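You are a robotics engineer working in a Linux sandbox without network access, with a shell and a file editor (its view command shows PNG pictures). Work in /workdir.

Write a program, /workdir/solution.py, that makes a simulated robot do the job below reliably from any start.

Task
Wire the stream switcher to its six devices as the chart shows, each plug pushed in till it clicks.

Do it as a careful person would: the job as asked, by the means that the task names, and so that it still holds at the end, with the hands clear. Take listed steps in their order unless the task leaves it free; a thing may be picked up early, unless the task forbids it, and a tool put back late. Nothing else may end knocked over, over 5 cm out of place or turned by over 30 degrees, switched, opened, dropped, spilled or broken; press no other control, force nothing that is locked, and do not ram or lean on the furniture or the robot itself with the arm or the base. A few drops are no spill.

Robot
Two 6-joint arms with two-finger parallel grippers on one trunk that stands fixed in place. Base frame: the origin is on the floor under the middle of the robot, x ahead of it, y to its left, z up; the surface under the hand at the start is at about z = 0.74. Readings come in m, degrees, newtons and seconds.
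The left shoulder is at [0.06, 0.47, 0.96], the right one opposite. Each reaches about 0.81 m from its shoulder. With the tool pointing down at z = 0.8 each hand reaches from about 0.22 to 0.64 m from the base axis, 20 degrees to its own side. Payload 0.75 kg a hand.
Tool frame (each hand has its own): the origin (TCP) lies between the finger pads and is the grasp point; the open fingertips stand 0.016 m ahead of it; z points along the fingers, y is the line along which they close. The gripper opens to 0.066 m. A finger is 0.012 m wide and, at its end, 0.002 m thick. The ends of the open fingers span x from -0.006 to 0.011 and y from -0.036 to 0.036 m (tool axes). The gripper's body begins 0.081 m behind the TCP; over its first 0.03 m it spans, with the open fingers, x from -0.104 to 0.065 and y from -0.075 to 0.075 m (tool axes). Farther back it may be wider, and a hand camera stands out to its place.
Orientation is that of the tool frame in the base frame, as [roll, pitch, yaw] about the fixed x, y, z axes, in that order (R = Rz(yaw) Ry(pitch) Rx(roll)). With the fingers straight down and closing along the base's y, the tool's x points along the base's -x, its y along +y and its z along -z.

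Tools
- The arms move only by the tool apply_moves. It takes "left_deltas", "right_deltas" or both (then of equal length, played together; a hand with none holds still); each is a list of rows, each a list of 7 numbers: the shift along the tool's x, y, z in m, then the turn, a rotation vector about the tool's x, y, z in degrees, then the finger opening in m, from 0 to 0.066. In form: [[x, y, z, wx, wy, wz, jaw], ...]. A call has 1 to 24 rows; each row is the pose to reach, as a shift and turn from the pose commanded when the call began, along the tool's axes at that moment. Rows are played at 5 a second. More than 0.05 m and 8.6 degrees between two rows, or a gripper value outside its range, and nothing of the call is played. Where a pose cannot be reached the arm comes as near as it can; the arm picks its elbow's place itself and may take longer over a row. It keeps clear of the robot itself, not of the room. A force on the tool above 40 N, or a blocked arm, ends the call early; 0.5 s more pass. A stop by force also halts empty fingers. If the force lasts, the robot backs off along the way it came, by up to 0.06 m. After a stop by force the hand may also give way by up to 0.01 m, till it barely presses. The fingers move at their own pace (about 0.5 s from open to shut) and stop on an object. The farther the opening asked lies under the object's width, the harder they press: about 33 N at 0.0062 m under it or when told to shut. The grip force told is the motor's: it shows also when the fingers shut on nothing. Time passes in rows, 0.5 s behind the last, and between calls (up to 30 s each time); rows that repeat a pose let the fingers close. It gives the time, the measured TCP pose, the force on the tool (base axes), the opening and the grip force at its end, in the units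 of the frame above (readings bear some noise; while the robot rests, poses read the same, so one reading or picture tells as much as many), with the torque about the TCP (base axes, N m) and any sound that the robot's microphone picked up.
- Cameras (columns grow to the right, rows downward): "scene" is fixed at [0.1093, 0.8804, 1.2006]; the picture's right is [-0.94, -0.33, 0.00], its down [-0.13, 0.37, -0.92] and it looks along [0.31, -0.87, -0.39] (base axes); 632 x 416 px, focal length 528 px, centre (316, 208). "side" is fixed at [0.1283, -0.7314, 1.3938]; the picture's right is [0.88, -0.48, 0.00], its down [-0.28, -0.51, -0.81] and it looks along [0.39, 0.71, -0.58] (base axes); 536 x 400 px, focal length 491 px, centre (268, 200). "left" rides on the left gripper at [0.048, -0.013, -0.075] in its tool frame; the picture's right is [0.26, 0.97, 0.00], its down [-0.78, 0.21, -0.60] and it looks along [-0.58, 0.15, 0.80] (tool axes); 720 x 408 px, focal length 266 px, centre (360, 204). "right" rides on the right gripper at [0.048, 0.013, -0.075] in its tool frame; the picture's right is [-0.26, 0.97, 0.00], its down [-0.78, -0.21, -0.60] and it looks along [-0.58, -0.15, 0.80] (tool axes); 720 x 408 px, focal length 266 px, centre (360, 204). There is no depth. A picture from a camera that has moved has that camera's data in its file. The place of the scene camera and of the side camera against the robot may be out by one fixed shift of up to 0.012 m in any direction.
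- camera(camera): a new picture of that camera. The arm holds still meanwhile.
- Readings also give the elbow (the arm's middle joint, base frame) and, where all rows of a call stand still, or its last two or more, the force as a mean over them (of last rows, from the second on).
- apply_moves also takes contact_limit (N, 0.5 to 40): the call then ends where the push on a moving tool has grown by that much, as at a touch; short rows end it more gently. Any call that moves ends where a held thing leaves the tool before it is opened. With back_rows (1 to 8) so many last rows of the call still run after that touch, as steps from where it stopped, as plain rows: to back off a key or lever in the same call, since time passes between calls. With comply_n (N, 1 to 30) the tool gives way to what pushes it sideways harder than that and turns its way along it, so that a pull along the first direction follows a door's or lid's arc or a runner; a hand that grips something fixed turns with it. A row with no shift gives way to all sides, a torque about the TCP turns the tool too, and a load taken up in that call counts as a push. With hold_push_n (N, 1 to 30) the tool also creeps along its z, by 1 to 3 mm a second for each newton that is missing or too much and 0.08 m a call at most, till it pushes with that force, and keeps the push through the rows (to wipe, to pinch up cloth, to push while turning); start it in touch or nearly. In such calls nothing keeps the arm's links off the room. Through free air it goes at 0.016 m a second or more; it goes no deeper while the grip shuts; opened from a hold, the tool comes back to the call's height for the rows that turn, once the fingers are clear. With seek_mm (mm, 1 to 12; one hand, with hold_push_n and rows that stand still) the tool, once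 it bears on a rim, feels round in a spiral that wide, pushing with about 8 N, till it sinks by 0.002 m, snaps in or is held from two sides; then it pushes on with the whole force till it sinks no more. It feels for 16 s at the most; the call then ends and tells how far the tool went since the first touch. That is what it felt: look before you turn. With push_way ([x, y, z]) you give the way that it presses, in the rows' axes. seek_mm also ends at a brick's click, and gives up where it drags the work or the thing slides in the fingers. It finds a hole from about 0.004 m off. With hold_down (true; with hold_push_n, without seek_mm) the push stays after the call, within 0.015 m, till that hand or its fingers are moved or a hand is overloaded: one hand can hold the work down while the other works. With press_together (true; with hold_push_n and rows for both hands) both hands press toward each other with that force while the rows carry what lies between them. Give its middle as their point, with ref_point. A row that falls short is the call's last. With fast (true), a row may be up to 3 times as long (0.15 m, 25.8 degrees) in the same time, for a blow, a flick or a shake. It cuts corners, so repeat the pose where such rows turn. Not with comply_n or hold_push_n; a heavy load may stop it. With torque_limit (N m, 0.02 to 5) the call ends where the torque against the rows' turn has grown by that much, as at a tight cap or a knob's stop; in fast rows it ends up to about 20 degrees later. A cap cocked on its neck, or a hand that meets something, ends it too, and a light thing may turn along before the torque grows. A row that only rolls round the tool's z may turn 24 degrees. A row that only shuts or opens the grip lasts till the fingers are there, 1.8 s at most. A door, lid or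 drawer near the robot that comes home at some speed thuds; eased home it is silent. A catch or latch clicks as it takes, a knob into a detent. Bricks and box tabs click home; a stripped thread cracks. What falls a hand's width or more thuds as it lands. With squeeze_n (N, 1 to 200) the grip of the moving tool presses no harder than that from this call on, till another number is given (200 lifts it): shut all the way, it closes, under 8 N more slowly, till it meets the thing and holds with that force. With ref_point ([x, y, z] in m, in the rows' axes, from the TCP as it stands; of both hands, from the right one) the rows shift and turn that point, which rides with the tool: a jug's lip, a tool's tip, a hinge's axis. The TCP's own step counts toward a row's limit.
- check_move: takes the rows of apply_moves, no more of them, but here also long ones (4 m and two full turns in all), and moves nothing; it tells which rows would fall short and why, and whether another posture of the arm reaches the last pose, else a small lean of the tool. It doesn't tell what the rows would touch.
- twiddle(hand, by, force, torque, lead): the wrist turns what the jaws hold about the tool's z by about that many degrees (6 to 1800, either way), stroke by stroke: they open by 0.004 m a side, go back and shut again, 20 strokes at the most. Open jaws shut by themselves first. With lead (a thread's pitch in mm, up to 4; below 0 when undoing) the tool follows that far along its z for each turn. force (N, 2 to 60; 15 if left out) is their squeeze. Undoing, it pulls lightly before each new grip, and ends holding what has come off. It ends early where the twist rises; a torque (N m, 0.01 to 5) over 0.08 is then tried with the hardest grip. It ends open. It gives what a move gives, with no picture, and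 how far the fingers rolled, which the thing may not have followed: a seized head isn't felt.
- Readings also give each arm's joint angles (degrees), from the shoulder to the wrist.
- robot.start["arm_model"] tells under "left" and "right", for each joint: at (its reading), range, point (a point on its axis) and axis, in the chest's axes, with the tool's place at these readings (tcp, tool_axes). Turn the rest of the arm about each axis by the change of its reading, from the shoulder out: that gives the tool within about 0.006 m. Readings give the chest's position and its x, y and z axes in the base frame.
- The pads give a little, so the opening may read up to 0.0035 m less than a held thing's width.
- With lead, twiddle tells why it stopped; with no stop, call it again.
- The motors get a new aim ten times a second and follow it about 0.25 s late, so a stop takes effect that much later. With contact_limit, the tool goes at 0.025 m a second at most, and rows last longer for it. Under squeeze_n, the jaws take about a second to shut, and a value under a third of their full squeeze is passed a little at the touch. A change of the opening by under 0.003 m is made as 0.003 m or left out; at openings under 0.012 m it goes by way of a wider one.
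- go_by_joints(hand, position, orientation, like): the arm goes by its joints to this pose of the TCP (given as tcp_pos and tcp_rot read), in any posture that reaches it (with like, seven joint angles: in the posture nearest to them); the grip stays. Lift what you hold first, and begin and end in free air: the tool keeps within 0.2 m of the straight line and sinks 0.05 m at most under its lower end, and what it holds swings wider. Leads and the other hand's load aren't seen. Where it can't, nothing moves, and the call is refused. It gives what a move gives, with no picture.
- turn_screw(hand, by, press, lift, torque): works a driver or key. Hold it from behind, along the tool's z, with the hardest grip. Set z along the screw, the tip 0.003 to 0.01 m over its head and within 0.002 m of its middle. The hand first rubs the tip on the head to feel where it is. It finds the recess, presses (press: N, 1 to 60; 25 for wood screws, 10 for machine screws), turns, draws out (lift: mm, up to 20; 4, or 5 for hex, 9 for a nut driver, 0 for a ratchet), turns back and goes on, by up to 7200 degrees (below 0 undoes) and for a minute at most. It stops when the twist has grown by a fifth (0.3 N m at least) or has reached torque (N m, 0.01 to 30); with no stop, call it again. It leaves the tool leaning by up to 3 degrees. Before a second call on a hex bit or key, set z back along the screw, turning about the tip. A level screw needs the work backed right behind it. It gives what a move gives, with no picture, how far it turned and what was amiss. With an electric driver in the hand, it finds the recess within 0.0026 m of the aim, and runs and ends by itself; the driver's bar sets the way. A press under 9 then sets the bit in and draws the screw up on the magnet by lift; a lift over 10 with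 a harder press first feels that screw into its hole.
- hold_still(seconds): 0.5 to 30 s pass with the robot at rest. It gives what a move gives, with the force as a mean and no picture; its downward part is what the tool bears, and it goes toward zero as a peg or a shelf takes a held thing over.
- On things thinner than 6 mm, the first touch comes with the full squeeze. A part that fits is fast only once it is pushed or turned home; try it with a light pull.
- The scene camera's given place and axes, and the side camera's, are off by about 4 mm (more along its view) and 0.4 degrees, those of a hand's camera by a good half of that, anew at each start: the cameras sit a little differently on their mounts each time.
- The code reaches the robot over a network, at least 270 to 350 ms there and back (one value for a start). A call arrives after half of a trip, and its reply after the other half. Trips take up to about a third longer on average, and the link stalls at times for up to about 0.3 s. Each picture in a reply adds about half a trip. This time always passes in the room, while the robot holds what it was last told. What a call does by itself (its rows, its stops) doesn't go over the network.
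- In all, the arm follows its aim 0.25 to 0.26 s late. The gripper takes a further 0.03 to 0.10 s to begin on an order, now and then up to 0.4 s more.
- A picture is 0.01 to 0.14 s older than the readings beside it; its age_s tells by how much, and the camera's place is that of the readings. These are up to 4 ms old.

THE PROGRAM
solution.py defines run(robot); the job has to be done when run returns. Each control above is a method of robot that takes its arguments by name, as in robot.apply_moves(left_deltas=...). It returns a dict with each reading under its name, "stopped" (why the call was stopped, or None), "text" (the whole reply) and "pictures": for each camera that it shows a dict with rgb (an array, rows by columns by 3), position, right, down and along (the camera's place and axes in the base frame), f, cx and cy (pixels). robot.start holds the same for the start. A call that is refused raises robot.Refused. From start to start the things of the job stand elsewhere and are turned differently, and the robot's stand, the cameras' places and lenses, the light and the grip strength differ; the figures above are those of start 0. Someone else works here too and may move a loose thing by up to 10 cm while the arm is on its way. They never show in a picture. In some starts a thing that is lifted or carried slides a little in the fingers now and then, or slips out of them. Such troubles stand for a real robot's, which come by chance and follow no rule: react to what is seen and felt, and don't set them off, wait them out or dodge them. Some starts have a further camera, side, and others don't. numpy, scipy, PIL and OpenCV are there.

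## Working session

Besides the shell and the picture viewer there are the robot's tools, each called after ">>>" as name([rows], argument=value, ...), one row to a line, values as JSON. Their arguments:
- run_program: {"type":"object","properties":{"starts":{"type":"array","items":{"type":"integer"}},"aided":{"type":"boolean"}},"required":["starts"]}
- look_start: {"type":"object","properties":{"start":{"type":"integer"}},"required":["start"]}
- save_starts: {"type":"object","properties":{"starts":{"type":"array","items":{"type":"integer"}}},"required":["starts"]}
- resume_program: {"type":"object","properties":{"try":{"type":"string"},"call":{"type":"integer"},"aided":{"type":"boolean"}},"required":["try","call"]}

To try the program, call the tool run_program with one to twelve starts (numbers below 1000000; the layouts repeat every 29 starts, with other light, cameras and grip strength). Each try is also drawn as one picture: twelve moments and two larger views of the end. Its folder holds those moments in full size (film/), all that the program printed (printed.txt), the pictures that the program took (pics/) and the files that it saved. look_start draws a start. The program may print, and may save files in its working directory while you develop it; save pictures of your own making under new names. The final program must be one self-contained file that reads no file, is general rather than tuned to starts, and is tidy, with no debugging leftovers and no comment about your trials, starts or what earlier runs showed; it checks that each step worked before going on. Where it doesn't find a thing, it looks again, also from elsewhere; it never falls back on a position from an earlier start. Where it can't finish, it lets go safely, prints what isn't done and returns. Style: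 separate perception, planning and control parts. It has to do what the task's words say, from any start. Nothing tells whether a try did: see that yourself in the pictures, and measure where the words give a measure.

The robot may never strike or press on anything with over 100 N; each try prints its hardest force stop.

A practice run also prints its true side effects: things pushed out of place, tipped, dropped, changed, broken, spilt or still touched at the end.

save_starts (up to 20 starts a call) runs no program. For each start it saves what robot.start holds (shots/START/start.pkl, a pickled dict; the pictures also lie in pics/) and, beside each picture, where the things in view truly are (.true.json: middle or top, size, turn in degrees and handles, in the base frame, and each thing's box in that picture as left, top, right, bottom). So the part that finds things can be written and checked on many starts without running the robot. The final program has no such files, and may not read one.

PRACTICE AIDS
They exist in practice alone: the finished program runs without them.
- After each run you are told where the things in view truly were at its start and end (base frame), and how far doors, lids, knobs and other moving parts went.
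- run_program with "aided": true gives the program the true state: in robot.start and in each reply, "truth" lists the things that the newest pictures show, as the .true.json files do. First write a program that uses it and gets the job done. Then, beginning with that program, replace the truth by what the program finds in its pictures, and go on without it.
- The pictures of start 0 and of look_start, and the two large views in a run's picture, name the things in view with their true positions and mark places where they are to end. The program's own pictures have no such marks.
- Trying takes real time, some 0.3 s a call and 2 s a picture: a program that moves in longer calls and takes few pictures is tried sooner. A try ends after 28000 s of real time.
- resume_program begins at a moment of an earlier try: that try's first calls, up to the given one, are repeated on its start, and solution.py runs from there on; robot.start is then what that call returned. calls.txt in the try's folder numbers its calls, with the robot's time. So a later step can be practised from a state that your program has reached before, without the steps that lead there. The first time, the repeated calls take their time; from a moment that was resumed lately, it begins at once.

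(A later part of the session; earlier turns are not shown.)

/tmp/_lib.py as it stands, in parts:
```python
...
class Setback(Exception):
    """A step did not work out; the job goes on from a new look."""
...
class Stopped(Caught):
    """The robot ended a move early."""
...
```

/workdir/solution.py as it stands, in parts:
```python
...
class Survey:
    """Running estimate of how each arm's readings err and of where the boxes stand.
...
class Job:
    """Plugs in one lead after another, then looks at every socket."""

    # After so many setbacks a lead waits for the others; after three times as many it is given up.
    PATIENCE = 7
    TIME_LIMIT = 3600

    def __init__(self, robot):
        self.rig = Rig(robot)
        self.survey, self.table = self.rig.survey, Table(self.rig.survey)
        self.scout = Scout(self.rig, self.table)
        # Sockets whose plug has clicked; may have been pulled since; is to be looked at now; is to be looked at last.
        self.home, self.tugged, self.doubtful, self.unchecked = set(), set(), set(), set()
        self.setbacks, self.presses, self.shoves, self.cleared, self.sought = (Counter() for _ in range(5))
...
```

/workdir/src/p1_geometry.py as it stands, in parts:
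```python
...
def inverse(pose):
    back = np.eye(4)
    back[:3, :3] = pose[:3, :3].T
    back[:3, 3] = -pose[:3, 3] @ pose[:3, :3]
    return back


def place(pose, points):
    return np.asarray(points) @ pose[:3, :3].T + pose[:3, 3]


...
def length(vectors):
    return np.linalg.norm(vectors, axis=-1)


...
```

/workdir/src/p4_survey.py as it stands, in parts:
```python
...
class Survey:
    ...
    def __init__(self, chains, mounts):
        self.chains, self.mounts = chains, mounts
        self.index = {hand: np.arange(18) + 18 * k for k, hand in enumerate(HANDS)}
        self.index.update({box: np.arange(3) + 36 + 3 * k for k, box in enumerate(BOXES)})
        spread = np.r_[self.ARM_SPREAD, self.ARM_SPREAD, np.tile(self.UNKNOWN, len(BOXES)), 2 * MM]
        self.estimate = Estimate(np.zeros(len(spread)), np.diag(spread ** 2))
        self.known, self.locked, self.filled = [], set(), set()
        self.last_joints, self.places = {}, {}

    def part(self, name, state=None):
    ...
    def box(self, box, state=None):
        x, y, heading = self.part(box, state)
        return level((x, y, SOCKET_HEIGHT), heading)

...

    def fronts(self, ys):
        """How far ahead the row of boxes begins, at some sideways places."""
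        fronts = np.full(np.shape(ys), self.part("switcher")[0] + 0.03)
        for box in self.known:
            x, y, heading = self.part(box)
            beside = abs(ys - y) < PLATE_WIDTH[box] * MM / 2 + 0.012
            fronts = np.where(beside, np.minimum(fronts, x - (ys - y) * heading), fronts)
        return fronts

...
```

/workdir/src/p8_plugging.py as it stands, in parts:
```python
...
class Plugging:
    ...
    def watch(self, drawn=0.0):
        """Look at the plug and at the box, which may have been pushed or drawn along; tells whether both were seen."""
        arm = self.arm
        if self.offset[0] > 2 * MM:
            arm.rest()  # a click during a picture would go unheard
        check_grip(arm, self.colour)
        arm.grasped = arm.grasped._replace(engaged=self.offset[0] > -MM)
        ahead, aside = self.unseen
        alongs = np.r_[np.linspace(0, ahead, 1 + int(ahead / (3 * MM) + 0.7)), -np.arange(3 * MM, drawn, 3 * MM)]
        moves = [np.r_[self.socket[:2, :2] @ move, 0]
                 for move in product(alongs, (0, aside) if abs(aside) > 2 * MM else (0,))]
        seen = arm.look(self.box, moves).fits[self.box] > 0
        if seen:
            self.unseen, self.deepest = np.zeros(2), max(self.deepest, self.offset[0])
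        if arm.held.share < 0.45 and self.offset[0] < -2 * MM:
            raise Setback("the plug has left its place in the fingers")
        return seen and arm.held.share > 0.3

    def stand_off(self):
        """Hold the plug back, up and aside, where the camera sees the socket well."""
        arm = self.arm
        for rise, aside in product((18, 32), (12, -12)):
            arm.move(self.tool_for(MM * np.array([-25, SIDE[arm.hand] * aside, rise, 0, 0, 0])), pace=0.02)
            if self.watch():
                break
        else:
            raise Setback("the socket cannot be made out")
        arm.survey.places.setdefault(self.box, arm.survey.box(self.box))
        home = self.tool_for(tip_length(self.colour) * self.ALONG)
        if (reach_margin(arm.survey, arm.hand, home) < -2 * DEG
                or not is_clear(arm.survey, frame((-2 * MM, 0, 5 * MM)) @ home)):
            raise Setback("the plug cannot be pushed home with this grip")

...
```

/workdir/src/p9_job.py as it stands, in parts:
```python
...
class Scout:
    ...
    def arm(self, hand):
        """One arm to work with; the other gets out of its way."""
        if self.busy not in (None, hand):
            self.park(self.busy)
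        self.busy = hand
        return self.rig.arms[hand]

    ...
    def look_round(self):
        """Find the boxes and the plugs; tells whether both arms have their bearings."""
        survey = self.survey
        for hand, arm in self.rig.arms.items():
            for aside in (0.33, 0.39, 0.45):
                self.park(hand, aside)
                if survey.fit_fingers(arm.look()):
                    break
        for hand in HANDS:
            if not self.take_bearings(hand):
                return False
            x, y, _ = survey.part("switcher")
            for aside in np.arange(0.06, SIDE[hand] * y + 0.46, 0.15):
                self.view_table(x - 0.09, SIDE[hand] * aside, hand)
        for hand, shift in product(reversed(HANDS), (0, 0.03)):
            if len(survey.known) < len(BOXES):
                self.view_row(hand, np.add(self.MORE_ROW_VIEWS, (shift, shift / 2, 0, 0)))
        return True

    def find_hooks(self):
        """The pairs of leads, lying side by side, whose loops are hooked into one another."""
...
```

```bash
cd /workdir && python3 - <<'E'
import sys
sys.path.insert(0,'dev')
import glob,re,os
def sub(pattern, old, new):
    [f]=glob.glob(pattern); s=open(f).read(); assert s.count(old)==1,(f,old,s.count(old)); open(f,'w').write(s.replace(old,new))
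sub('src/p4*.py','''        self.last_joints, self.places = {}, {}
''','''        self.last_joints, self.places, self.origins = {}, {}, {}
''')
sub('src/p4*.py','''    def fronts(self, ys):''','''    def is_unbacked(self, box):
        """Whether a box has slid on past where it was first found, so that the rail cannot be behind it."""
        return place(inverse(self.box(box)), self.origins[box][:3, 3])[0] < -0.05

    def fronts(self, ys):''')
sub('src/p8*.py','''        arm.survey.places.setdefault(self.box, arm.survey.box(self.box))
''','''        if arm.survey.is_unbacked(self.box):
            raise Setback("nothing is behind the box to take a push")
        arm.survey.places.setdefault(self.box, arm.survey.box(self.box))
''')
sub('src/p8*.py','''        arm = self.arm
        before, reading = self.offset, length(arm.force)
''','''        arm = self.arm
        if arm.survey.is_unbacked(self.box):
            raise Stopped("the box slides away from the push")
        before, reading = self.offset, length(arm.force)
''')
sub('src/p9*.py','''(shift, shift / 2, 0, 0)))
        return True
''','''(shift, shift / 2, 0, 0)))
        survey.origins = {box: survey.box(box) for box in survey.known}
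        return True
''')
E
grep -n "known" src/p*.py | grep -v "def \|\"\"\"" | head -30
ls runs/030_start2026; tail -2 runs/030_start2026/calls.txt | cut -c1-200
for d in runs/02[4-7]_* runs/030_*; do echo "$(tail -1 $d/calls.txt | cut -c1-40) $d"; done | sort -k1,1n | tail -12
```

```text
src/p4_survey.py:22:        self.known, self.locked, self.filled = [], set(), set()
src/p4_survey.py:75:        for box in self.known:
src/p4_survey.py:153:            prior = self.estimate if self.known else self.loosened("switcher", np.zeros(3), pose)
src/p4_survey.py:160:                self.estimate, self.known = fine, self.known or ["switcher"]
src/p4_survey.py:183:        counts = {box: self.tally(sight, box)[1].sum() for box in self.known}
src/p4_survey.py:184:        boxes = [box for box in self.known if counts[box] >= 8]
src/p4_survey.py:218:        others = [self.socket(other, colour)[:2, 3] for other, colour in SOCKETS if other in set(self.known) - {box}]
src/p4_survey.py:236:            taken = [(self.box(other)[1, 3], PLATE_WIDTH[other] * MM / 2) for other in self.known]
src/p4_survey.py:249:                self.known.append(box)
src/p5_plugs.py:304:                 if box in self.survey.known and (box, colour) not in self.survey.filled]
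src/p9_job.py:42:            x, y, _ = survey.part("switcher") if survey.known else self.AHEAD
src/p9_job.py:50:                survey.discover(sight, [box for box in BOXES if box not in survey.known])
src/p9_job.py:59:        before = survey.estimate, survey.known, survey.locked
src/p9_job.py:61:            survey.estimate, survey.known, survey.locked = deepcopy(before)
src/p9_job.py:81:            if len(survey.known) < len(BOXES):
src/p9_job.py:83:        survey.origins = {box: survey.box(box) for box in survey.known}
src/p9_job.py:328:                  if self.table.wanted(colour) and lead.device in self.survey.known}
calls.txt
film
film.png
pics
printed.txt
solution.py
2343 3623.2 s go_by_joints
2344 3624.2 s go_by_joints
959 1507.6 s go_by_joints runs/024_start68
970 1434.9 s go_by_joints runs/024_start99
985 1460.3 s go_by_joints runs/027_start1185
991 1501.8 s go_by_joints runs/027_start1161
1005 1545.1 s go_by_joints runs/024_start101
1012 1512.2 s go_by_joints runs/026_start1011
1024 1449.4 s go_by_joints runs/024_start139
1045 1512.3 s go_by_joints runs/025_start320
1110 1651.1 s go_by_joints runs/027_start1243
1126 1591.5 s go_by_joints runs/026_start1006
1432 2078.9 s go_by_joints runs/026_start1016
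2344 3624.2 s go_by_joints runs/030_start2026
```

```bash
cd /workdir && grep -n "def refind" -A32 src/p4*.py; grep -n "def discover" -A30 src/p4*.py; grep -n "class Stopped" -A3 src/p7*.py; ls dev; ls shots | head -3; ls shots/$(ls shots | head -1) shots/$(ls shots | head -1)/pics
```

```text
215:    def refind(self, sight, box, least):
216-        """Look for a box round its last place, and wherever a dark spot could be one of its sockets."""
217-        moves = [(x * MM, y * MM, 0) for x, y in product((0, 9, -9, 18), (0, 5, -5, 11, -11))]
218-        others = [self.socket(other, colour)[:2, 3] for other, colour in SOCKETS if other in set(self.known) - {box}]
219-        for colour, (x, y, area, *_) in product(socket_offsets(box), self.spots(sight)):
220-            if is_socket_sized(area, colour) and all(length(other - (x, y)) > 0.012 for other in others):
221-                moves += self.moves_to(box, colour, x, y, (self.part(box)[2], *np.radians([0, 10, -10, 20, -20])))
222-        return self.follow(sight, box, moves, (3 * MM, 3 * MM, 4 * DEG), least)
223-
224-    def moves_to(self, box, colour, x, y, headings):
225-        """The moves by which a box could have brought one of its sockets to a place."""
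226-        middle = (0, -socket_offsets(box)[colour] * MM, 0)
227-        moves = [np.r_[place(level((x, y, 0), heading), middle)[:2], heading] - self.part(box) for heading in headings]
228-        return [move for move in moves if length(move[:2]) < 0.115 and (box != "switcher" or abs(move[1]) < 0.035)]
229-
230-    def discover(self, sight, boxes):
231-        """Look for devices by their socket, plate and casing, anywhere along the switcher's row."""
232-        spots = self.spots(sight)
233-        for box in boxes:
234-            colour, = socket_offsets(box)
235-            row = self.part("switcher")
236-            taken = [(self.box(other)[1, 3], PLATE_WIDTH[other] * MM / 2) for other in self.known]
237-            best = 0.8, None
238-            for x, y, area, *_ in spots:
239-                if abs(x - row[0]) > 0.13 or not is_socket_sized(area, colour):
240-                    continue
241-                if any(abs(y - middle) < half for middle, half in taken):
242-                    continue
243-                estimate, _ = self.fit_boxes(sight, [box], self.loosened(box, self.UNKNOWN, (x, y, 0)), (5, 3, 2))
244-                good, expected = self.tally(sight, box, estimate.value)[:, :2 if box == "router" else 4]
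245-                if has_casing(sight, box, inverse(self.camera(sight, estimate.value)) @ self.box(box, estimate.value)):
246-                    best = max(best, ((good / np.maximum(expected, 3)).min(), estimate), key=lambda entry: entry[0])
247-            if best[1] is not None:
230:    def discover(self, sight, boxes):
231-        """Look for devices by their socket, plate and casing, anywhere along the switcher's row."""
232-        spots = self.spots(sight)
233-        for box in boxes:
234-            colour, = socket_offsets(box)
235-            row = self.part("switcher")
236-            taken = [(self.box(other)[1, 3], PLATE_WIDTH[other] * MM / 2) for other in self.known]
237-            best = 0.8, None
238-            for x, y, area, *_ in spots:
239-                if abs(x - row[0]) > 0.13 or not is_socket_sized(area, colour):
240-                    continue
241-                if any(abs(y - middle) < half for middle, half in taken):
242-                    continue
243-                estimate, _ = self.fit_boxes(sight, [box], self.loosened(box, self.UNKNOWN, (x, y, 0)), (5, 3, 2))
244-                good, expected = self.tally(sight, box, estimate.value)[:, :2 if box == "router" else 4]
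245-                if has_casing(sight, box, inverse(self.camera(sight, estimate.value)) @ self.box(box, estimate.value)):
246-                    best = max(best, ((good / np.maximum(expected, 3)).min(), estimate), key=lambda entry: entry[0])
247-            if best[1] is not None:
248-                self.estimate = best[1]
249-                self.known.append(box)
250-
251-
252-def is_socket_sized(area, colour):
253-    return abs(np.log(area / socket_area(colour))) < 0.6
254-
255-
256-def box_outlines(sight, box, pose):
257-    """Outlines of a box's plate and sockets, each with the sign of its edge."""
258-    if box == "router":
259-        rim = sight.outline(section((PLATE_WIDTH[box], ROUTER_FRONT)), pose, 5)
260-        top = (rim[0][:, 2] > 0) & (abs(rim[0][:, 1]) < 0.45 * PLATE_WIDTH[box] * MM)
20:class Stopped(Caught):
21-    """The robot ended a move early."""
22-
23-
armfit.py
ba.py
ba2.py
ba3.py
base.py
bk.py
c.py
e1.py
e2.py
e3.py
ed.py
ev.sh
exp_rub.py
ff.py
green.py
h1.py
hooks.py
kin.py
last.py
lib.py
lo.py
mk.sh
mktest.py
mont.py
pecks.sh
pk.py
plan.py
plot.py
scans.py
seat.py
seg.sh
show.py
sl.py
sum.sh
t1.py
t10.py
t11.py
t12.py
t13.py
t14.py
t15.py
t16.py
t17.py
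t18.py
t19.py
t2.py
t20.py
t21.py
t22.py
t23.py
t3.py
t30.py
t31.py
t32.py
t33.py
t34.py
t35.py
t36.py
t37.py
t38.py
t39.py
t4.py
t40.py
t41.py
t42.py
t43.py
t44.py
t45.py
t5.py
t50.py
t51.py
t52.py
t53.py
t54.py
t55.py
t56.py
t6.py
t60.py
t7.py
t8.py
t9.py
top.py
track.py
util.py
vis0.py
x1.py
x2.py
x3.py
x4.py
x_scan.py
x_swing.py
xc.py
zoom.py
zoom2.py
0
1
10
shots/0:
pics
start.pkl

shots/0/pics:
000_left.json
000_left.png
000_left.true.json
000_right.json
000_right.png
000_right.true.json
000_scene.json
000_scene.png
000_scene.true.json
000_side.json
000_side.png
000_side.true.json
```

```bash
cd /workdir && python3 - <<'E'
import json,glob,numpy as np
f=sorted(glob.glob('shots/0/pics/000_scene.true.json'))[0]
d=json.load(open(f)); print(type(d)); print(json.dumps(d)[:1500])
E
grep -n "BOX_MIDDLE\|^PLATE_WIDTH" src/p2*.py
```

```text
<class 'dict'>
{"time_s": 0.0, "things": [{"name": "yellow lead", "centre": [0.346, 0.283, 0.744], "corners": [[0.286, 0.322, 0.746], [0.28, 0.258, 0.744], [0.437, 0.241, 0.747], [0.442, 0.31, 0.746]], "top_z": 0.747, "box": [222, 296, 345, 352]}, {"name": "yellow plug", "centre": [0.47, 0.308, 0.746], "size": [0.016, 0.013, 0.057], "yaw": -94.0, "tilt": 90, "foot_top_z": [0.74, 0.753], "box": [188, 308, 224, 326]}, {"name": "yellow plug", "centre": [0.465, 0.238, 0.746], "size": [0.016, 0.013, 0.057], "yaw": -94.0, "tilt": 90, "foot_top_z": [0.74, 0.753], "box": [214, 286, 248, 301]}, {"name": "red lead", "centre": [0.343, -0.02, 0.743], "corners": [[0.286, 0.02, 0.742], [0.277, -0.048, 0.742], [0.436, -0.057, 0.746], [0.438, 0.013, 0.746]], "top_z": 0.746, "box": [299, 221, 391, 253]}, {"name": "red plug", "centre": [0.464, 0.012, 0.746], "size": [0.02, 0.012, 0.053], "yaw": -92.0, "tilt": 90, "foot_top_z": [0.74, 0.752], "box": [273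, 229, 299, 240]}, {"name": "red plug", "centre": [0.462, -0.058, 0.746], "size": [0.02, 0.012, 0.053], "yaw": -92.0, "tilt": 90, "foot_top_z": [0.74, 0.752], "box": [287, 215, 312, 226]}, {"name": "purple lead", "centre": [0.334, 0.357, 0.744], "corners": [[0.417, 0.413, 0.747], [0.265, 0.376, 0.742], [0.279, 0.313, 0.742], [0.434, 0.345, 0.748]], "top_z": 0.748, "box": [201, 333, 339, 390]}, {"name": "purple plug", "centre": [0.452, 0.421, 0.747], "size": [0.014, 0.014, 0.074], "yaw": -76.0, "tilt": 90, "foot_top_z": [0.74, 0.754], "box": [145, 361, 202, 377
12:BOX_MIDDLE = MM * np.array([30, 0, 0])
25:PLATE_WIDTH = {"switcher": 252, "router": 84, "camera": 77.6, "mic": 67.3,
```

```bash
cd /workdir && python3 - <<'E'
import json,glob,numpy as np
from collections import defaultdict
R=defaultdict(list)
for s in glob.glob('shots/*'):
    T={}
    for f in glob.glob(s+'/pics/*.true.json'):
        for t in json.load(open(f))['things']:
            if 'plug' not in t['name'] and 'lead' not in t['name'] and 'size' in t: T[t['name']]=t
    if s.endswith('/0'):
        for k,t in T.items(): print(k,t['centre'],t['size'],t.get('yaw'))
    sw=[t for k,t in T.items() if 'switcher' in k]
    if not sw: continue
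    for k,t in T.items(): R[k].append(t['centre'][0]-sw[0]['centre'][0])
for k,v in R.items(): print(k,len(v),np.round([min(v),np.median(v),max(v)],3))
E
```

```text
(no output)
```

```bash
cd /workdir && python3 - <<'E'
import json,glob,numpy as np
d=json.load(open('shots/0/pics/000_scene.true.json'))
for t in d['things']:
    if 'plug' not in t['name'] and 'lead' not in t['name']: print(json.dumps(t)[:330])
E
```

```text
(no output)
```

```bash
cd /workdir && head -30 runs/027_start1243/printed.txt | cut -c1-260; cat dev/hooks.py | head -70
```

```text
# ---- dev hooks
import pickle as _pk, traceback as _tb, time as _time
_LOG = []; _N = [0]; _P = [-1]
np.set_printoptions(precision=4, suppress=True, linewidth=200)
_DBG = open('dbg.txt', 'w')
def dbg(*a): print(*a, file=_DBG, flush=True)
def _f(T): return f"{(T[:3,3]*1e3).round(1)}{np.degrees(Rotation.from_matrix(T[:3,:3]).as_euler('xyz')).round(1)}"
def _p(p): return f"{p.colour[0]}({p.pose[0,3]*1e3:.0f},{p.pose[1,3]*1e3:.0f},{np.degrees(heading_of(p.pose)):.0f})"
def _o(o): return f"{(o[:3]*1e3).round(1)}{np.degrees(o[3:]).round(1)}"
def _wrap(owner, name, before=None, after=None):
    old = owner[name] if isinstance(owner, dict) else getattr(owner, name)
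    def new(*a, **k):
        if before: before(*a, **k)
        r = old(*a, **k)
        if after: after(r, *a, **k)
        return r
    owner.__setitem__(name, new) if isinstance(owner, dict) else setattr(owner, name, new)
def _sb(self, m): Exception.__init__(self, m); dbg('!!', f'#{_N[0]}', str(m)[:90])
Setback.__init__ = _sb
def _step(job, r): dbg(f"== #{_N[0]} {r.box or ('spot' if r.grip.back else 'drag')} {_p(r.plug)} z{middle_of(r.plug)[2]*1e3:.0f} s{r.plug.share:.2f} {r.grip.hand[0]} lean{np.degrees(r.grip.lean):.0f} back{r.grip.back*1e3:.0f} gap{r.gap*1e3:.0f} pull{r.pull*1e3:.0f} {_p(r.spot) if r.spot else ''}")
_wrap(Job, 'arm_for', _step)
_wrap(Job, 'work_on', lambda j, c, later: dbg('  map', ' '.join(_p(p) + ('*' if j.table.is_fresh(p) else '') for p in j.table.plugs()), '|', c, ''.join(x[0] for x in later)))
_wrap(Scout, 'search', None, lambda r, s, c, *a: dbg('!!', f'#{_N[0]}', 'search', c, r))
_wrap(Scout, 'look_round', None, lambda r, s: dbg('boxes', {b: (s.survey.part(b) * [1e3, 1e3, 57.3]).round().tolist() for b in s.survey.known}))
_wrap(Plugging, 'line_up', None, lambda r, s, w: dbg(f"   lined h{w[2]*1e3:.1f} {_o(s.offset)}"))
_wrap(Plugging, 'thrust', None, lambda r, s, o, f, *a: dbg(f"    push ff{f} {_o(s.offset)} u{(s.unseen*1e3).round(1)}"))
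_wrap(Plugging, 'rock', None, lambda r, s, o, f: dbg(f"    push ff{f} {_o(s.offset)} u{(s.unseen*1e3).round(1)} rock"))
_wrap(Plugging, 'rub', None, lambda r, s, o: dbg(f"    rub {_o(s.offset)} u{(s.unseen*1e3).round(1)}"))
_wrap(Plugging, 'enter', None, lambda r, s, o: dbg(f"   entered {r} {_o(s.offset)} u{(s.unseen*1e3).round(1)}"))
_wrap(Plugging, 'run', None, lambda r, s: s.clicked or dbg('!!', f'#{_N[0]}', 'left in', _o(s.offset)))
_wrap(Handling, 'to_socket', None, lambda r, s, b: r or dbg('!!', f'#{_N[0]}', 'no route', _p(s.plug), len(s.picks)))
_wrap(Handling, 'aside', None, lambda r, s, *b, **k: r or dbg('!!', f'#{_N[0]}', 'no aside', _p(s.plug)))
_wrap(globals(), 'lies_over', None, lambda r, *a: r and dbg('!!', f'#{_N[0]}', 'lies over'))
_wrap(Scout, 'find_hooks', None, lambda r, s: dbg('!!', f'#{_N[0]}', 'hooks', r))
_wrap(globals(), 'underpasses', None, lambda r, *a: dbg('    under', np.round(r, 3)))
_wrap(globals(), 'hop', lambda t, row, way: dbg('  map', ' '.join(_p(p) for p in row), '| hop', way))
_wrap(Job, 'unhook', None, lambda r, j, a, b: dbg('!!', f'#{_N[0]}', 'unhooked', ' '.join(_p(p) for p in j.table.loose[a] + j.table.loose[b])))
Job.TIME_LIMIT = 2600
_wrap(Job, 'uncover', lambda j, c: dbg('!!', f'#{_N[0]}', 'uncover', c))
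_wrap(globals(), 'sight_cord', None, lambda r, a, old, g: dbg('    cord', _p(r), 'from', _p(old)))
def _last(): return [e for e in _LOG if e['kind'] == 'look'][-1]
def _seat(r, S, s, b, c):
    if r[0]: _last()['plugs'].append((c, inverse(S.camera(s)) @ r[0].pose))
    dbg('?? ', f'#{_N[0]}', b[:3], c[0], f"{_o(untwist(inverse(S.socket(b, c)) @ r[0].pose))} s{r[0].share:.2f} seen{r[0].seen:.2f}" if r[0] else 'none', 'OPEN' if r[1] else '')
_wrap(globals(), 'seat_of', None, _seat)
def _sp(p, arm, old): _last()['plugs'].append((p.colour, inverse(_last()['cam']) @ p.pose)); dbg(f"    sight {_f(p.pose)} s{p.share:.2f} seen{p.seen:.2f} b{p.blur:.2f} from {_f(old.pose)}")
_wrap(globals(), 'sight_plug', None, _sp)
def _gr(p, s, m, t, old): _last()['plugs'].append((p.colour, inverse(m) @ p.pose)); _last()['grasp'] = tuple(old); dbg(f"    grasped {_f(p.pose)} s{p.share:.2f} b{p.blur:.2f} sd{np.sqrt(p.doubt[4,4])/DEG:.1f} from {_f(inverse(t) @ old.pose)}")
_wrap(globals(), 'fit_grasped', None, _gr)
_call = Rig.call; _H = ['left']
def _lcall(self, control, **a):
    _N[0] += 1
    try: r = _call(self, control, **a)
    except Refusal as e: raise
    if control == 'camera':
        _P[0] += 1
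        return r
    extra = [l for l in r['text'].split('\n') if not l.startswith(('left_', 'right_', 'chest', 'time', 'left joints allow', 'right joints allow', 'stops so far', 'stopped in'))]
    _LOG.append(dict(kind='call', n=_N[0], control=control, args=a, reply={k: v for k, v in r.items() if k not in ('pictures',)},
                     aim={h: x.aim for h, x in self.arms.items()}, pose={h: x.pose for h, x in self.arms.items()}))
    h = a.get('hand') or ('left' if 'left_deltas' in a else 'right' if 'right_deltas' in a else _H[0]); _H[0] = h
    dbg(f"  #{_N[0]} t{r['time']:.0f} {h[0]}{control[0]} {(self.arms[h].pose[:3, 3]*1e3).round(1)} F{r[h+'_contact_force']} w{r[h+'_gripper_width']*1e3:.1f} {'STOP ' + r['stopped'][15:130] if r['stopped'] else ''} {str(extra)[:200] if extra else ''}")
    return r
Rig.call = _lcall
_wrap(Arm, 'still_picture', lambda s: _S.__setitem__(0, _P[0]), lambda r, s: _P[0] - _S[0] > 1 and dbg('~~ retaken', _P[0] - _S[0] - 1)); _S = [0]
_look = Arm.look
def _llook(self, *a):
    before = Estimate(*[x.copy() for x in self.rig.survey.estimate]); was = self.grasped
    s = _look(self, *a); S = self.rig.survey; s.n = _N[0]
```

```bash
cd /workdir && python3 - <<'E'
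import glob,ast,numpy as np
from collections import defaultdict
R=defaultdict(list); n=0
for f in glob.glob('runs/0[12]*/dbg.txt'):
    for l in open(f):
        if l.startswith('boxes '):
            try: B=ast.literal_eval(l[6:])
            except Exception: break
            n+=1
            if 'switcher' in B:
                for b,v in B.items(): R[b].append((v[0]-B['switcher'][0], v[2], v[0]))
            break
print(n)
for b,v in R.items():
    v=np.array(v); print(b,len(v),np.percentile(v[:,0],[0,2,50,98,100]),np.percentile(v[:,1],[0,2,50,98,100]),np.percentile(v[:,2],[0,50,100]))
E
```

```text
136
switcher 136 [0. 0. 0. 0. 0.] [-3. -3.  0.  4.  4.] [486. 540. 559.]
router 136 [-8.  -7.  14.5 40.3 41. ] [-6. -6. -0. 10. 10.] [491. 562. 574.]
camera 136 [ 6.  6. 18. 35. 35.] [-1. -1.  0.  1.  1.] [505. 560. 570.]
mic 136 [-15.   -8.   16.   39.3  40. ] [-5.  -4.3  0.   2.3  3. ] [504. 560. 572.]
monitor 136 [-8. -5. 20. 39. 39.] [-3.  -2.3  0.   1.   2. ] [492. 563. 573.]
speaker 135 [-3.    4.12 19.   38.   40.  ] [-3.   -1.64  0.    1.    1.  ] [513. 563. 575.]
power 135 [-24.   -19.6    4.    31.32  34.  ] [-19.   -18.32   0.     2.     3.  ] [488. 546. 568.]
```

```bash
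cd /workdir && sed -i 's/TIME_LIMIT = 3600/TIME_LIMIT = 3000/' src/p9*.py && cat src/p*.py > solution.py && python3 -m py_compile solution.py && awk 'length>120' solution.py && diff old/final_030.py solution.py; python3 - <<'E'
import numpy as np, solution as S
s=S.Survey({}, {})
def put(x,y,h): s.estimate.value[s.index['power']]=(x,y,np.radians(h))
put(.54,-.33,0); s.origins={'power':s.box('power')}
for p in [(.54,-.33,0),(.56,-.33,0),(.44,-.33,0),(.54,-.23,15),(.40,-.18,-48),(.52,-.32,-48),(.57,-.375,-48),(.70,-.54,-48)]:
    put(*p); print(p, s.is_unbacked('power'))
E
cp solution.py old/final_031.py; cp -r src old/src_031
```

```text
452c452
<         self.last_joints, self.places = {}, {}
---
>         self.last_joints, self.places, self.origins = {}, {}, {}
496a497,500
>     def is_unbacked(self, box):
>         """Whether a box has slid on past where it was first found, so that the rail cannot be behind it."""
>         return place(inverse(self.box(box)), self.origins[box][:3, 3])[0] < -0.05
> 
1982a1987,1988
>         if arm.survey.is_unbacked(self.box):
>             raise Setback("nothing is behind the box to take a push")
2007a2014,2015
>         if arm.survey.is_unbacked(self.box):
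>             raise Stopped("the box slides away from the push")
2235a2244
>         survey.origins = {box: survey.box(box) for box in survey.known}
2281c2290
<     TIME_LIMIT = 3600
---
>     TIME_LIMIT = 3000
(0.54, -0.33, 0) False
(0.56, -0.33, 0) False
(0.44, -0.33, 0) False
(0.54, -0.23, 15) False
(0.4, -0.18, -48) False
(0.52, -0.32, -48) False
(0.57, -0.375, -48) True
(0.7, -0.54, -48) True
```

>>> run_program(starts=[3012,3000,3001,3002,3003,3004,3005,3006,3007,3008,3009])

```text
start 3012: the program ran to its end; ended at 1382 s after 917 calls; force stops 1, the hardest at 40 N; side effects: none; picture: runs/031_start3012/film.png
truly, at the start (base frame, m): yellow lead middle [0.317, 0.286, 0.744]; yellow plug middle [0.415, 0.365, 0.746], turned -65.0 degrees; yellow plug middle [0.444, 0.302, 0.747], turned -70.0 degrees; red lead middle [0.3, 0.095, 0.743]; red plug middle [0.419, 0.132, 0.746], turned -89.0 degrees; red plug middle [0.42, 0.062, 0.746], turned -89.0 degrees; purple lead middle [0.322, 0.503, 0.743]; purple plug middle [0.455, 0.516, 0.747], turned -99.0 degrees; purple plug middle [0.444, 0.447, 0.747], turned -99.0 degrees; white lead middle [0.334, 0.223, 0.744]; white plug middle [0.451, 0.252, 0.746], turned -90.0 degrees; white plug middle [0.455, 0.183, 0.746], turned -93.0 degrees; blue lead middle [0.31, -0.155, 0.743]; blue plug middle [0.437, -0.145, 0.746], turned -101.0 degrees; blue plug middle [0.423, -0.213, 0.746], turned -101.0 degrees; green lead middle [0.307, -0.049, 0.743]
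truly, at the end (base frame, m): yellow lead middle [0.443, 0.393, 0.75]; yellow plug middle [0.549, 0.535, 0.764], turned -89.0 degrees; yellow plug middle [0.534, 0.248, 0.764], turned -91.0 degrees; red lead middle [0.427, 0.319, 0.753]; red plug middle [0.542, 0.43, 0.764], turned -90.0 degrees; red plug middle [0.532, 0.205, 0.764], turned -91.0 degrees; purple lead middle [0.424, 0.252, 0.751]; purple plug middle [0.558, 0.33, 0.764], turned -90.0 degrees; purple plug middle [0.543, 0.163, 0.764], turned -90.0 degrees; white lead middle [0.429, 0.05, 0.752]; white plug middle [0.532, 0.121, 0.763], turned -90.0 degrees; white plug middle [0.547, -0.064, 0.764], turned -93.0 degrees; blue lead middle [0.436, -0.058, 0.753]; blue plug middle [0.535, 0.079, 0.764], turned -90.0 degrees; blue plug middle [0.55, -0.175, 0.764], turned -90.0 degrees; green lead middle [0.441, -0.085, 0.756]

start 3000: the program ran to its end; ended at 1459 s after 931 calls; force stops 4, the hardest at 43 N; side effects: none; picture: runs/031_start3000/film.png
truly, at the start (base frame, m): yellow lead middle [0.39, 0.124, 0.743]; yellow plug middle [0.499, 0.186, 0.746], turned -76.0 degrees; yellow plug middle [0.516, 0.118, 0.746], turned -75.0 degrees; red lead middle [0.346, -0.107, 0.743]; red plug middle [0.467, -0.072, 0.746], turned -90.0 degrees; red plug middle [0.464, -0.143, 0.746], turned -89.0 degrees; purple lead middle [0.307, 0.341, 0.743]; purple plug middle [0.441, 0.331, 0.747], turned -109.0 degrees; purple plug middle [0.418, 0.265, 0.747], turned -109.0 degrees; white lead middle [0.326, 0.074, 0.744]; white plug middle [0.449, 0.074, 0.746], turned -108.0 degrees; white plug middle [0.432, 0.005, 0.746], turned -107.0 degrees; blue lead middle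 [0.294, -0.35, 0.743]; blue plug middle [0.419, -0.372, 0.746], turned -116.0 degrees; blue plug middle [0.388, -0.435, 0.746], turned -116.0 degrees; green lead middle [0.358, -0.204, 0.744]
truly, at the end (base frame, m): yellow lead middle [0.45, 0.202, 0.751]; yellow plug middle [0.549, 0.356, 0.764], turned -87.0 degrees; yellow plug middle [0.534, 0.046, 0.764], turned -91.0 degrees; red lead middle [0.428, 0.112, 0.752]; red plug middle [0.542, 0.23, 0.764], turned -90.0 degrees; red plug middle [0.531, 0.005, 0.763], turned -94.0 degrees; purple lead middle [0.424, 0.051, 0.751]; purple plug middle [0.558, 0.13, 0.764], turned -90.0 degrees; purple plug middle [0.543, -0.039, 0.764], turned -90.0 degrees; white lead middle [0.425, -0.176, 0.75]; white plug middle [0.532, -0.081, 0.764], turned -89.0 degrees; white plug middle [0.547, -0.265, 0.763], turned -90.0 degrees; blue lead middle [0.435, -0.254, 0.752]; blue plug middle [0.535, -0.123, 0.764], turned -89.0 degrees; blue plug middle [0.55, -0.374, 0.764], turned -91.0 degrees; green lead middle [0.443, -0.316, 0.75]

start 3001: the program ran to its end; ended at 1194 s after 808 calls; force stops 0; side effects: none; picture: runs/031_start3001/film.png
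truly, at the start (base frame, m): yellow lead middle [0.385, 0.126, 0.743]; yellow plug middle [0.503, 0.172, 0.746], turned -85.0 degrees; yellow plug middle [0.509, 0.103, 0.746], turned -85.0 degrees; red lead middle [0.313, -0.054, 0.744]; red plug middle [0.428, -0.083, 0.746], turned -119.0 degrees; red plug middle [0.405, -0.143, 0.746], turned -121.0 degrees; purple lead middle [0.36, 0.342, 0.743]; purple plug middle [0.494, 0.351, 0.747], turned -101.0 degrees; purple plug middle [0.48, 0.283, 0.747], turned -101.0 degrees; white lead middle [0.33, 0.027, 0.744]; white plug middle [0.458, 0.052, 0.746], turned -92.0 degrees; white plug middle [0.44, -0.018, 0.746], turned -93.0 degrees; blue lead middle [0.266, -0.384, 0.742]; blue plug middle [0.393, -0.376, 0.746], turned -102.0 degrees; blue plug middle [0.378, -0.444, 0.746], turned -102.0 degrees; green lead middle [0.306, -0.282, 0.743]
truly, at the end (base frame, m): yellow lead middle [0.445, 0.188, 0.753]; yellow plug middle [0.549, 0.335, 0.764], turned -89.0 degrees; yellow plug middle [0.534, 0.039, 0.764], turned -91.0 degrees; red lead middle [0.428, 0.12, 0.75]; red plug middle [0.541, 0.229, 0.764], turned -88.0 degrees; red plug middle [0.532, -0.002, 0.764], turned -94.0 degrees; purple lead middle [0.425, 0.048, 0.752]; purple plug middle [0.558, 0.131, 0.764], turned -90.0 degrees; purple plug middle [0.543, -0.045, 0.764], turned -90.0 degrees; white lead middle [0.423, -0.183, 0.751]; white plug middle [0.531, -0.089, 0.763], turned -84.0 degrees; white plug middle [0.546, -0.264, 0.764], turned -91.0 degrees; blue lead middle [0.434, -0.255, 0.75]; blue plug middle [0.535, -0.13, 0.764], turned -89.0 degrees; blue plug middle [0.55, -0.375, 0.764], turned -91.0 degrees; green lead middle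 [0.44, -0.32, 0.752]

start 3002: the program ran to its end; ended at 1331 s after 884 calls; force stops 0; side effects: none; picture: runs/031_start3002/film.png
truly, at the start (base frame, m): yellow lead middle [0.332, 0.247, 0.743]; yellow plug middle [0.454, 0.278, 0.746], turned -92.0 degrees; yellow plug middle [0.452, 0.208, 0.746], turned -92.0 degrees; red lead middle [0.318, -0.056, 0.744]; red plug middle [0.42, 0.026, 0.746], turned -61.0 degrees; red plug middle [0.438, -0.051, 0.747], turned -67.0 degrees; purple lead middle [0.359, 0.398, 0.743]; purple plug middle [0.494, 0.402, 0.747], turned -103.0 degrees; purple plug middle [0.477, 0.334, 0.747], turned -103.0 degrees; white lead middle [0.328, 0.1, 0.743]; white plug middle [0.442, 0.151, 0.746], turned -82.0 degrees; white plug middle [0.452, 0.082, 0.746], turned -82.0 degrees; blue lead middle [0.309, -0.258, 0.743]; blue plug middle [0.43, -0.286, 0.746], turned -117.0 degrees; blue plug middle [0.404, -0.344, 0.746], turned -119.0 degrees; green lead middle [0.331, -0.127, 0.744]
truly, at the end (base frame, m): yellow lead middle [0.44, 0.298, 0.75]; yellow plug middle [0.549, 0.435, 0.764], turned -90.0 degrees; yellow plug middle [0.534, 0.159, 0.764], turned -91.0 degrees; red lead middle [0.425, 0.221, 0.752]; red plug middle [0.541, 0.329, 0.763], turned -87.0 degrees; red plug middle [0.532, 0.117, 0.764], turned -91.0 degrees; purple lead middle [0.423, 0.158, 0.751]; purple plug middle [0.558, 0.23, 0.764], turned -90.0 degrees; purple plug middle [0.543, 0.075, 0.764], turned -90.0 degrees; white lead middle [0.427, -0.066, 0.749]; white plug middle [0.532, 0.033, 0.764], turned -89.0 degrees; white plug middle [0.547, -0.165, 0.763], turned -91.0 degrees; blue lead middle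 [0.437, -0.145, 0.752]; blue plug middle [0.535, -0.01, 0.764], turned -89.0 degrees; blue plug middle [0.549, -0.274, 0.764], turned -91.0 degrees; green lead middle [0.448, -0.21, 0.753]

start 3003: the program ran to its end; ended at 1150 s after 748 calls; force stops 0; side effects: none; picture: runs/031_start3003/film.png
truly, at the start (base frame, m): yellow lead middle [0.367, 0.203, 0.743]; yellow plug middle [0.449, 0.299, 0.746], turned -57.0 degrees; yellow plug middle [0.488, 0.241, 0.746], turned -56.0 degrees; red lead middle [0.337, -0.003, 0.743]; red plug middle [0.461, 0.002, 0.746], turned -104.0 degrees; red plug middle [0.444, -0.066, 0.746], turned -104.0 degrees; purple lead middle [0.273, 0.367, 0.743]; purple plug middle [0.391, 0.431, 0.747], turned -76.0 degrees; purple plug middle [0.407, 0.363, 0.747], turned -76.0 degrees; white lead middle [0.339, 0.145, 0.744]; white plug middle [0.46, 0.18, 0.747], turned -89.0 degrees; white plug middle [0.458, 0.108, 0.746], turned -89.0 degrees; blue lead middle [0.39, -0.345, 0.743]; blue plug middle [0.473, -0.249, 0.746], turned -57.0 degrees; blue plug middle [0.511, -0.307, 0.746], turned -57.0 degrees; green lead middle [0.38, -0.152, 0.743]
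truly, at the end (base frame, m): yellow lead middle [0.44, 0.299, 0.751]; yellow plug middle [0.549, 0.434, 0.764], turned -89.0 degrees; yellow plug middle [0.534, 0.16, 0.764], turned -91.0 degrees; red lead middle [0.426, 0.219, 0.752]; red plug middle [0.542, 0.329, 0.763], turned -88.0 degrees; red plug middle [0.532, 0.117, 0.764], turned -90.0 degrees; purple lead middle [0.423, 0.156, 0.75]; purple plug middle [0.558, 0.23, 0.764], turned -90.0 degrees; purple plug middle [0.543, 0.075, 0.764], turned -90.0 degrees; white lead middle [0.428, -0.053, 0.751]; white plug middle [0.532, 0.033, 0.763], turned -88.0 degrees; white plug middle [0.547, -0.164, 0.764], turned -92.0 degrees; blue lead middle [0.444, -0.159, 0.753]; blue plug middle [0.535, -0.009, 0.764], turned -89.0 degrees; blue plug middle [0.55, -0.275, 0.764], turned -90.0 degrees; green lead middle [0.448, -0.202, 0.755]

start 3004: the program ran to its end; ended at 1216 s after 837 calls; force stops 0; side effects: none; picture: runs/031_start3004/film.png
truly, at the start (base frame, m): yellow lead middle [0.378, 0.236, 0.743]; yellow plug middle [0.489, 0.296, 0.746], turned -78.0 degrees; yellow plug middle [0.504, 0.227, 0.746], turned -78.0 degrees; red lead middle [0.304, -0.03, 0.743]; red plug middle [0.416, 0.025, 0.746], turned -80.0 degrees; red plug middle [0.428, -0.044, 0.746], turned -80.0 degrees; purple lead middle [0.306, 0.425, 0.743]; purple plug middle [0.44, 0.438, 0.747], turned -99.0 degrees; purple plug middle [0.428, 0.369, 0.747], turned -99.0 degrees; white lead middle [0.36, 0.123, 0.743]; white plug middle [0.474, 0.173, 0.746], turned -83.0 degrees; white plug middle [0.483, 0.104, 0.746], turned -83.0 degrees; blue lead middle [0.306, -0.283, 0.743]; blue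 plug middle [0.426, -0.243, 0.746], turned -87.0 degrees; blue plug middle [0.43, -0.313, 0.746], turned -87.0 degrees; green lead middle [0.303, -0.107, 0.745]
truly, at the end (base frame, m): yellow lead middle [0.442, 0.294, 0.75]; yellow plug middle [0.548, 0.435, 0.764], turned -89.0 degrees; yellow plug middle [0.534, 0.15, 0.764], turned -91.0 degrees; red lead middle [0.427, 0.217, 0.752]; red plug middle [0.542, 0.329, 0.764], turned -88.0 degrees; red plug middle [0.532, 0.108, 0.764], turned -90.0 degrees; purple lead middle [0.424, 0.154, 0.751]; purple plug middle [0.558, 0.23, 0.764], turned -90.0 degrees; purple plug middle [0.542, 0.065, 0.764], turned -90.0 degrees; white lead middle [0.425, -0.073, 0.751]; white plug middle [0.532, 0.023, 0.764], turned -89.0 degrees; white plug middle [0.547, -0.164, 0.764], turned -92.0 degrees; blue lead middle [0.435, -0.151, 0.752]; blue plug middle [0.535, -0.019, 0.764], turned -89.0 degrees; blue plug middle [0.549, -0.275, 0.764], turned -91.0 degrees; green lead middle [0.456, -0.227, 0.754]

start 3005: the program ran to its end; ended at 1132 s after 726 calls; force stops 0; side effects: none; picture: runs/031_start3005/film.png
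truly, at the start (base frame, m): yellow lead middle [0.33, 0.188, 0.745]; yellow plug middle [0.412, 0.275, 0.746], turned -63.0 degrees; yellow plug middle [0.456, 0.224, 0.747], turned -63.0 degrees; red lead middle [0.357, -0.039, 0.743]; red plug middle [0.474, 0.004, 0.746], turned -86.0 degrees; red plug middle [0.479, -0.066, 0.746], turned -86.0 degrees; purple lead middle [0.315, 0.389, 0.743]; purple plug middle [0.449, 0.394, 0.747], turned -103.0 degrees; purple plug middle [0.433, 0.325, 0.747], turned -103.0 degrees; white lead middle [0.34, 0.168, 0.743]; white plug middle [0.467, 0.145, 0.746], turned -119.0 degrees; white plug middle [0.426, 0.083, 0.746], turned -113.0 degrees; blue lead middle [0.373, -0.279, 0.743]; blue plug middle [0.498, -0.257, 0.746], turned -96.0 degrees; blue plug middle [0.491, -0.327, 0.746], turned -96.0 degrees; green lead middle [0.366, -0.174, 0.743]
truly, at the end (base frame, m): yellow lead middle [0.443, 0.29, 0.75]; yellow plug middle [0.549, 0.434, 0.763], turned -87.0 degrees; yellow plug middle [0.534, 0.146, 0.764], turned -91.0 degrees; red lead middle [0.427, 0.215, 0.752]; red plug middle [0.541, 0.329, 0.764], turned -88.0 degrees; red plug middle [0.532, 0.103, 0.764], turned -91.0 degrees; purple lead middle [0.424, 0.15, 0.751]; purple plug middle [0.558, 0.23, 0.764], turned -90.0 degrees; purple plug middle [0.543, 0.061, 0.764], turned -90.0 degrees; white lead middle [0.424, -0.075, 0.75]; white plug middle [0.532, 0.019, 0.764], turned -89.0 degrees; white plug middle [0.546, -0.164, 0.764], turned -93.0 degrees; blue lead middle [0.435, -0.154, 0.752]; blue plug middle [0.535, -0.023, 0.764], turned -90.0 degrees; blue plug middle [0.55, -0.275, 0.764], turned -91.0 degrees; green lead middle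 [0.443, -0.215, 0.751]

start 3006: the program ran to its end; ended at 2039 s after 1351 calls; force stops 3, the hardest at 46 N; side effects: none; picture: runs/031_start3006/film.png
truly, at the start (base frame, m): yellow lead middle [0.326, 0.274, 0.743]; yellow plug middle [0.452, 0.266, 0.746], turned -110.0 degrees; yellow plug middle [0.428, 0.2, 0.746], turned -110.0 degrees; red lead middle [0.34, -0.095, 0.743]; red plug middle [0.425, -0.005, 0.746], turned -58.0 degrees; red plug middle [0.461, -0.065, 0.746], turned -61.0 degrees; purple lead middle [0.371, 0.43, 0.743]; purple plug middle [0.503, 0.403, 0.747], turned -116.0 degrees; purple plug middle [0.472, 0.341, 0.747], turned -116.0 degrees; white lead middle [0.349, 0.022, 0.743]; white plug middle [0.429, 0.117, 0.746], turned -56.0 degrees; white plug middle [0.469, 0.059, 0.746], turned -57.0 degrees; blue lead middle [0.254, -0.246, 0.742]; blue plug middle [0.381, -0.244, 0.747], turned -104.0 degrees; blue plug middle [0.361, -0.313, 0.746], turned -106.0 degrees; green lead middle [0.37, -0.22, 0.743]
truly, at the end (base frame, m): yellow lead middle [0.446, 0.294, 0.751]; yellow plug middle [0.549, 0.442, 0.764], turned -88.0 degrees; yellow plug middle [0.533, 0.142, 0.764], turned -92.0 degrees; red lead middle [0.461, 0.178, 0.761]; red plug middle [0.541, 0.327, 0.764], turned 98.0 degrees; red plug middle [0.463, 0.198, 0.751], turned 67.0 degrees; purple lead middle [0.425, 0.154, 0.751]; purple plug middle [0.558, 0.227, 0.764], turned -90.0 degrees; purple plug middle [0.542, 0.057, 0.764], turned -90.0 degrees; white lead middle [0.452, -0.03, 0.755]; white plug middle [0.532, 0.016, 0.764], turned -91.0 degrees; white plug middle [0.539, -0.173, 0.764], turned -91.0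 degrees; blue lead middle [0.433, -0.155, 0.751]; blue plug middle [0.535, -0.027, 0.764], turned -89.0 degrees; blue plug middle [0.549, -0.274, 0.764], turned -91.0 degrees; green lead middle [0.447, -0.225, 0.753]
Not done: the red lead is not clicked into the switcher.
Not done: the white lead is not clicked into the monitor.

start 3007: the program ran to its end; ended at 1367 s after 912 calls; force stops 0; side effects: none; picture: runs/031_start3007/film.png
truly, at the start (base frame, m): yellow lead middle [0.31, 0.13, 0.743]; yellow plug middle [0.399, 0.219, 0.746], turned -60.0 degrees; yellow plug middle [0.434, 0.158, 0.746], turned -61.0 degrees; red lead middle [0.266, -0.098, 0.743]; red plug middle [0.366, -0.023, 0.746], turned -69.0 degrees; red plug middle [0.391, -0.089, 0.746], turned -69.0 degrees; purple lead middle [0.32, 0.397, 0.743]; purple plug middle [0.455, 0.396, 0.747], turned -105.0 degrees; purple plug middle [0.436, 0.328, 0.747], turned -105.0 degrees; white lead middle [0.287, 0.014, 0.743]; white plug middle [0.381, 0.091, 0.746], turned -64.0 degrees; white plug middle [0.412, 0.033, 0.746], turned -69.0 degrees; blue lead middle [0.298, -0.275, 0.744]; blue plug middle [0.42, -0.311, 0.746], turned -123.0 degrees; blue plug middle [0.382, -0.37, 0.746], turned -123.0 degrees; green lead middle [0.261, -0.214, 0.743]
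truly, at the end (base frame, m): yellow lead middle [0.394, 0.241, 0.75]; yellow plug middle [0.499, 0.385, 0.764], turned -89.0 degrees; yellow plug middle [0.484, 0.095, 0.764], turned -91.0 degrees; red lead middle [0.378, 0.158, 0.752]; red plug middle [0.491, 0.279, 0.764], turned -89.0 degrees; red plug middle [0.482, 0.053, 0.764], turned -90.0 degrees; purple lead middle [0.374, 0.099, 0.751]; purple plug middle [0.508, 0.18, 0.764], turned -90.0 degrees; purple plug middle [0.493, 0.011, 0.764], turned -90.0 degrees; white lead middle [0.375, -0.111, 0.751]; white plug middle [0.482, -0.031, 0.764], turned -89.0 degrees; white plug middle [0.496, -0.211, 0.764], turned -97.0 degrees; blue lead middle [0.413, -0.2, 0.757]; blue plug middle [0.485, -0.073, 0.764], turned 91.0 degrees; blue plug middle [0.5, -0.325, 0.764], turned 90.0 degrees; green lead middle [0.394, -0.269, 0.75]

start 3008: the program ran to its end; ended at 1109 s after 765 calls; force stops 0; side effects: none; picture: runs/031_start3008/film.png
truly, at the start (base frame, m): yellow lead middle [0.33, 0.177, 0.743]; yellow plug middle [0.448, 0.221, 0.746], turned -85.0 degrees; yellow plug middle [0.454, 0.151, 0.746], turned -85.0 degrees; red lead middle [0.316, -0.104, 0.743]; red plug middle [0.427, -0.047, 0.746], turned -79.0 degrees; red plug middle [0.44, -0.116, 0.746], turned -79.0 degrees; purple lead middle [0.279, 0.285, 0.743]; purple plug middle [0.383, 0.37, 0.747], turned -66.0 degrees; purple plug middle [0.411, 0.306, 0.747], turned -66.0 degrees; white lead middle [0.28, 0.042, 0.743]; white plug middle [0.376, 0.121, 0.746], turned -67.0 degrees; white plug middle [0.404, 0.057, 0.746], turned -67.0 degrees; blue lead middle [0.329, -0.459, 0.743]; blue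 plug middle [0.416, -0.366, 0.746], turned -59.0 degrees; blue plug middle [0.452, -0.426, 0.746], turned -59.0 degrees; green lead middle [0.321, -0.298, 0.743]
truly, at the end (base frame, m): yellow lead middle [0.397, 0.246, 0.75]; yellow plug middle [0.499, 0.393, 0.764], turned -90.0 degrees; yellow plug middle [0.484, 0.096, 0.764], turned -91.0 degrees; red lead middle [0.378, 0.162, 0.752]; red plug middle [0.492, 0.28, 0.763], turned -90.0 degrees; red plug middle [0.482, 0.053, 0.764], turned -90.0 degrees; purple lead middle [0.373, 0.1, 0.751]; purple plug middle [0.506, 0.178, 0.764], turned -92.0 degrees; purple plug middle [0.493, 0.011, 0.764], turned -90.0 degrees; white lead middle [0.375, -0.122, 0.75]; white plug middle [0.482, -0.031, 0.764], turned -89.0 degrees; white plug middle [0.497, -0.214, 0.763], turned -94.0 degrees; blue lead middle [0.384, -0.202, 0.752]; blue plug middle [0.485, -0.073, 0.764], turned -89.0 degrees; blue plug middle [0.499, -0.325, 0.764], turned -91.0 degrees; green lead middle [0.393, -0.265, 0.753]

start 3009: the program ran to its end; ended at 1229 s after 848 calls; force stops 0; side effects: none; picture: runs/031_start3009/film.png
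truly, at the start (base frame, m): yellow lead middle [0.361, 0.172, 0.743]; yellow plug middle [0.493, 0.175, 0.746], turned -119.0 degrees; yellow plug middle [0.459, 0.114, 0.746], turned -119.0 degrees; red lead middle [0.292, -0.155, 0.744]; red plug middle [0.409, -0.085, 0.746], turned -69.0 degrees; red plug middle [0.407, -0.172, 0.746], turned -76.0 degrees; purple lead middle [0.299, 0.256, 0.743]; purple plug middle [0.429, 0.292, 0.747], turned -89.0 degrees; purple plug middle [0.429, 0.222, 0.747], turned -89.0 degrees; white lead middle [0.355, 0.015, 0.743]; white plug middle [0.47, 0.063, 0.746], turned -83.0 degrees; white plug middle [0.478, -0.006, 0.746], turned -83.0 degrees; blue lead middle [0.3, -0.394, 0.743]; blue plug middle [0.421, -0.356, 0.746], turned -89.0 degrees; blue plug middle [0.423, -0.426, 0.746], turned -89.0 degrees; green lead middle [0.356, -0.232, 0.743]
truly, at the end (base frame, m): yellow lead middle [0.446, 0.19, 0.75]; yellow plug middle [0.549, 0.339, 0.763], turned -90.0 degrees; yellow plug middle [0.534, 0.046, 0.764], turned -91.0 degrees; red lead middle [0.436, 0.107, 0.752]; red plug middle [0.542, 0.23, 0.764], turned -90.0 degrees; red plug middle [0.532, 0.003, 0.764], turned -91.0 degrees; purple lead middle [0.424, 0.051, 0.751]; purple plug middle [0.557, 0.131, 0.764], turned -90.0 degrees; purple plug middle [0.543, -0.039, 0.764], turned -90.0 degrees; white lead middle [0.425, -0.172, 0.75]; white plug middle [0.532, -0.081, 0.764], turned -89.0 degrees; white plug middle [0.547, -0.263, 0.764], turned -94.0 degrees; blue lead middle [0.434, -0.254, 0.752]; blue plug middle [0.535, -0.123, 0.764], turned -89.0 degrees; blue plug middle [0.549, -0.375, 0.764], turned -91.0 degrees; green lead middle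 [0.446, -0.319, 0.751]
```

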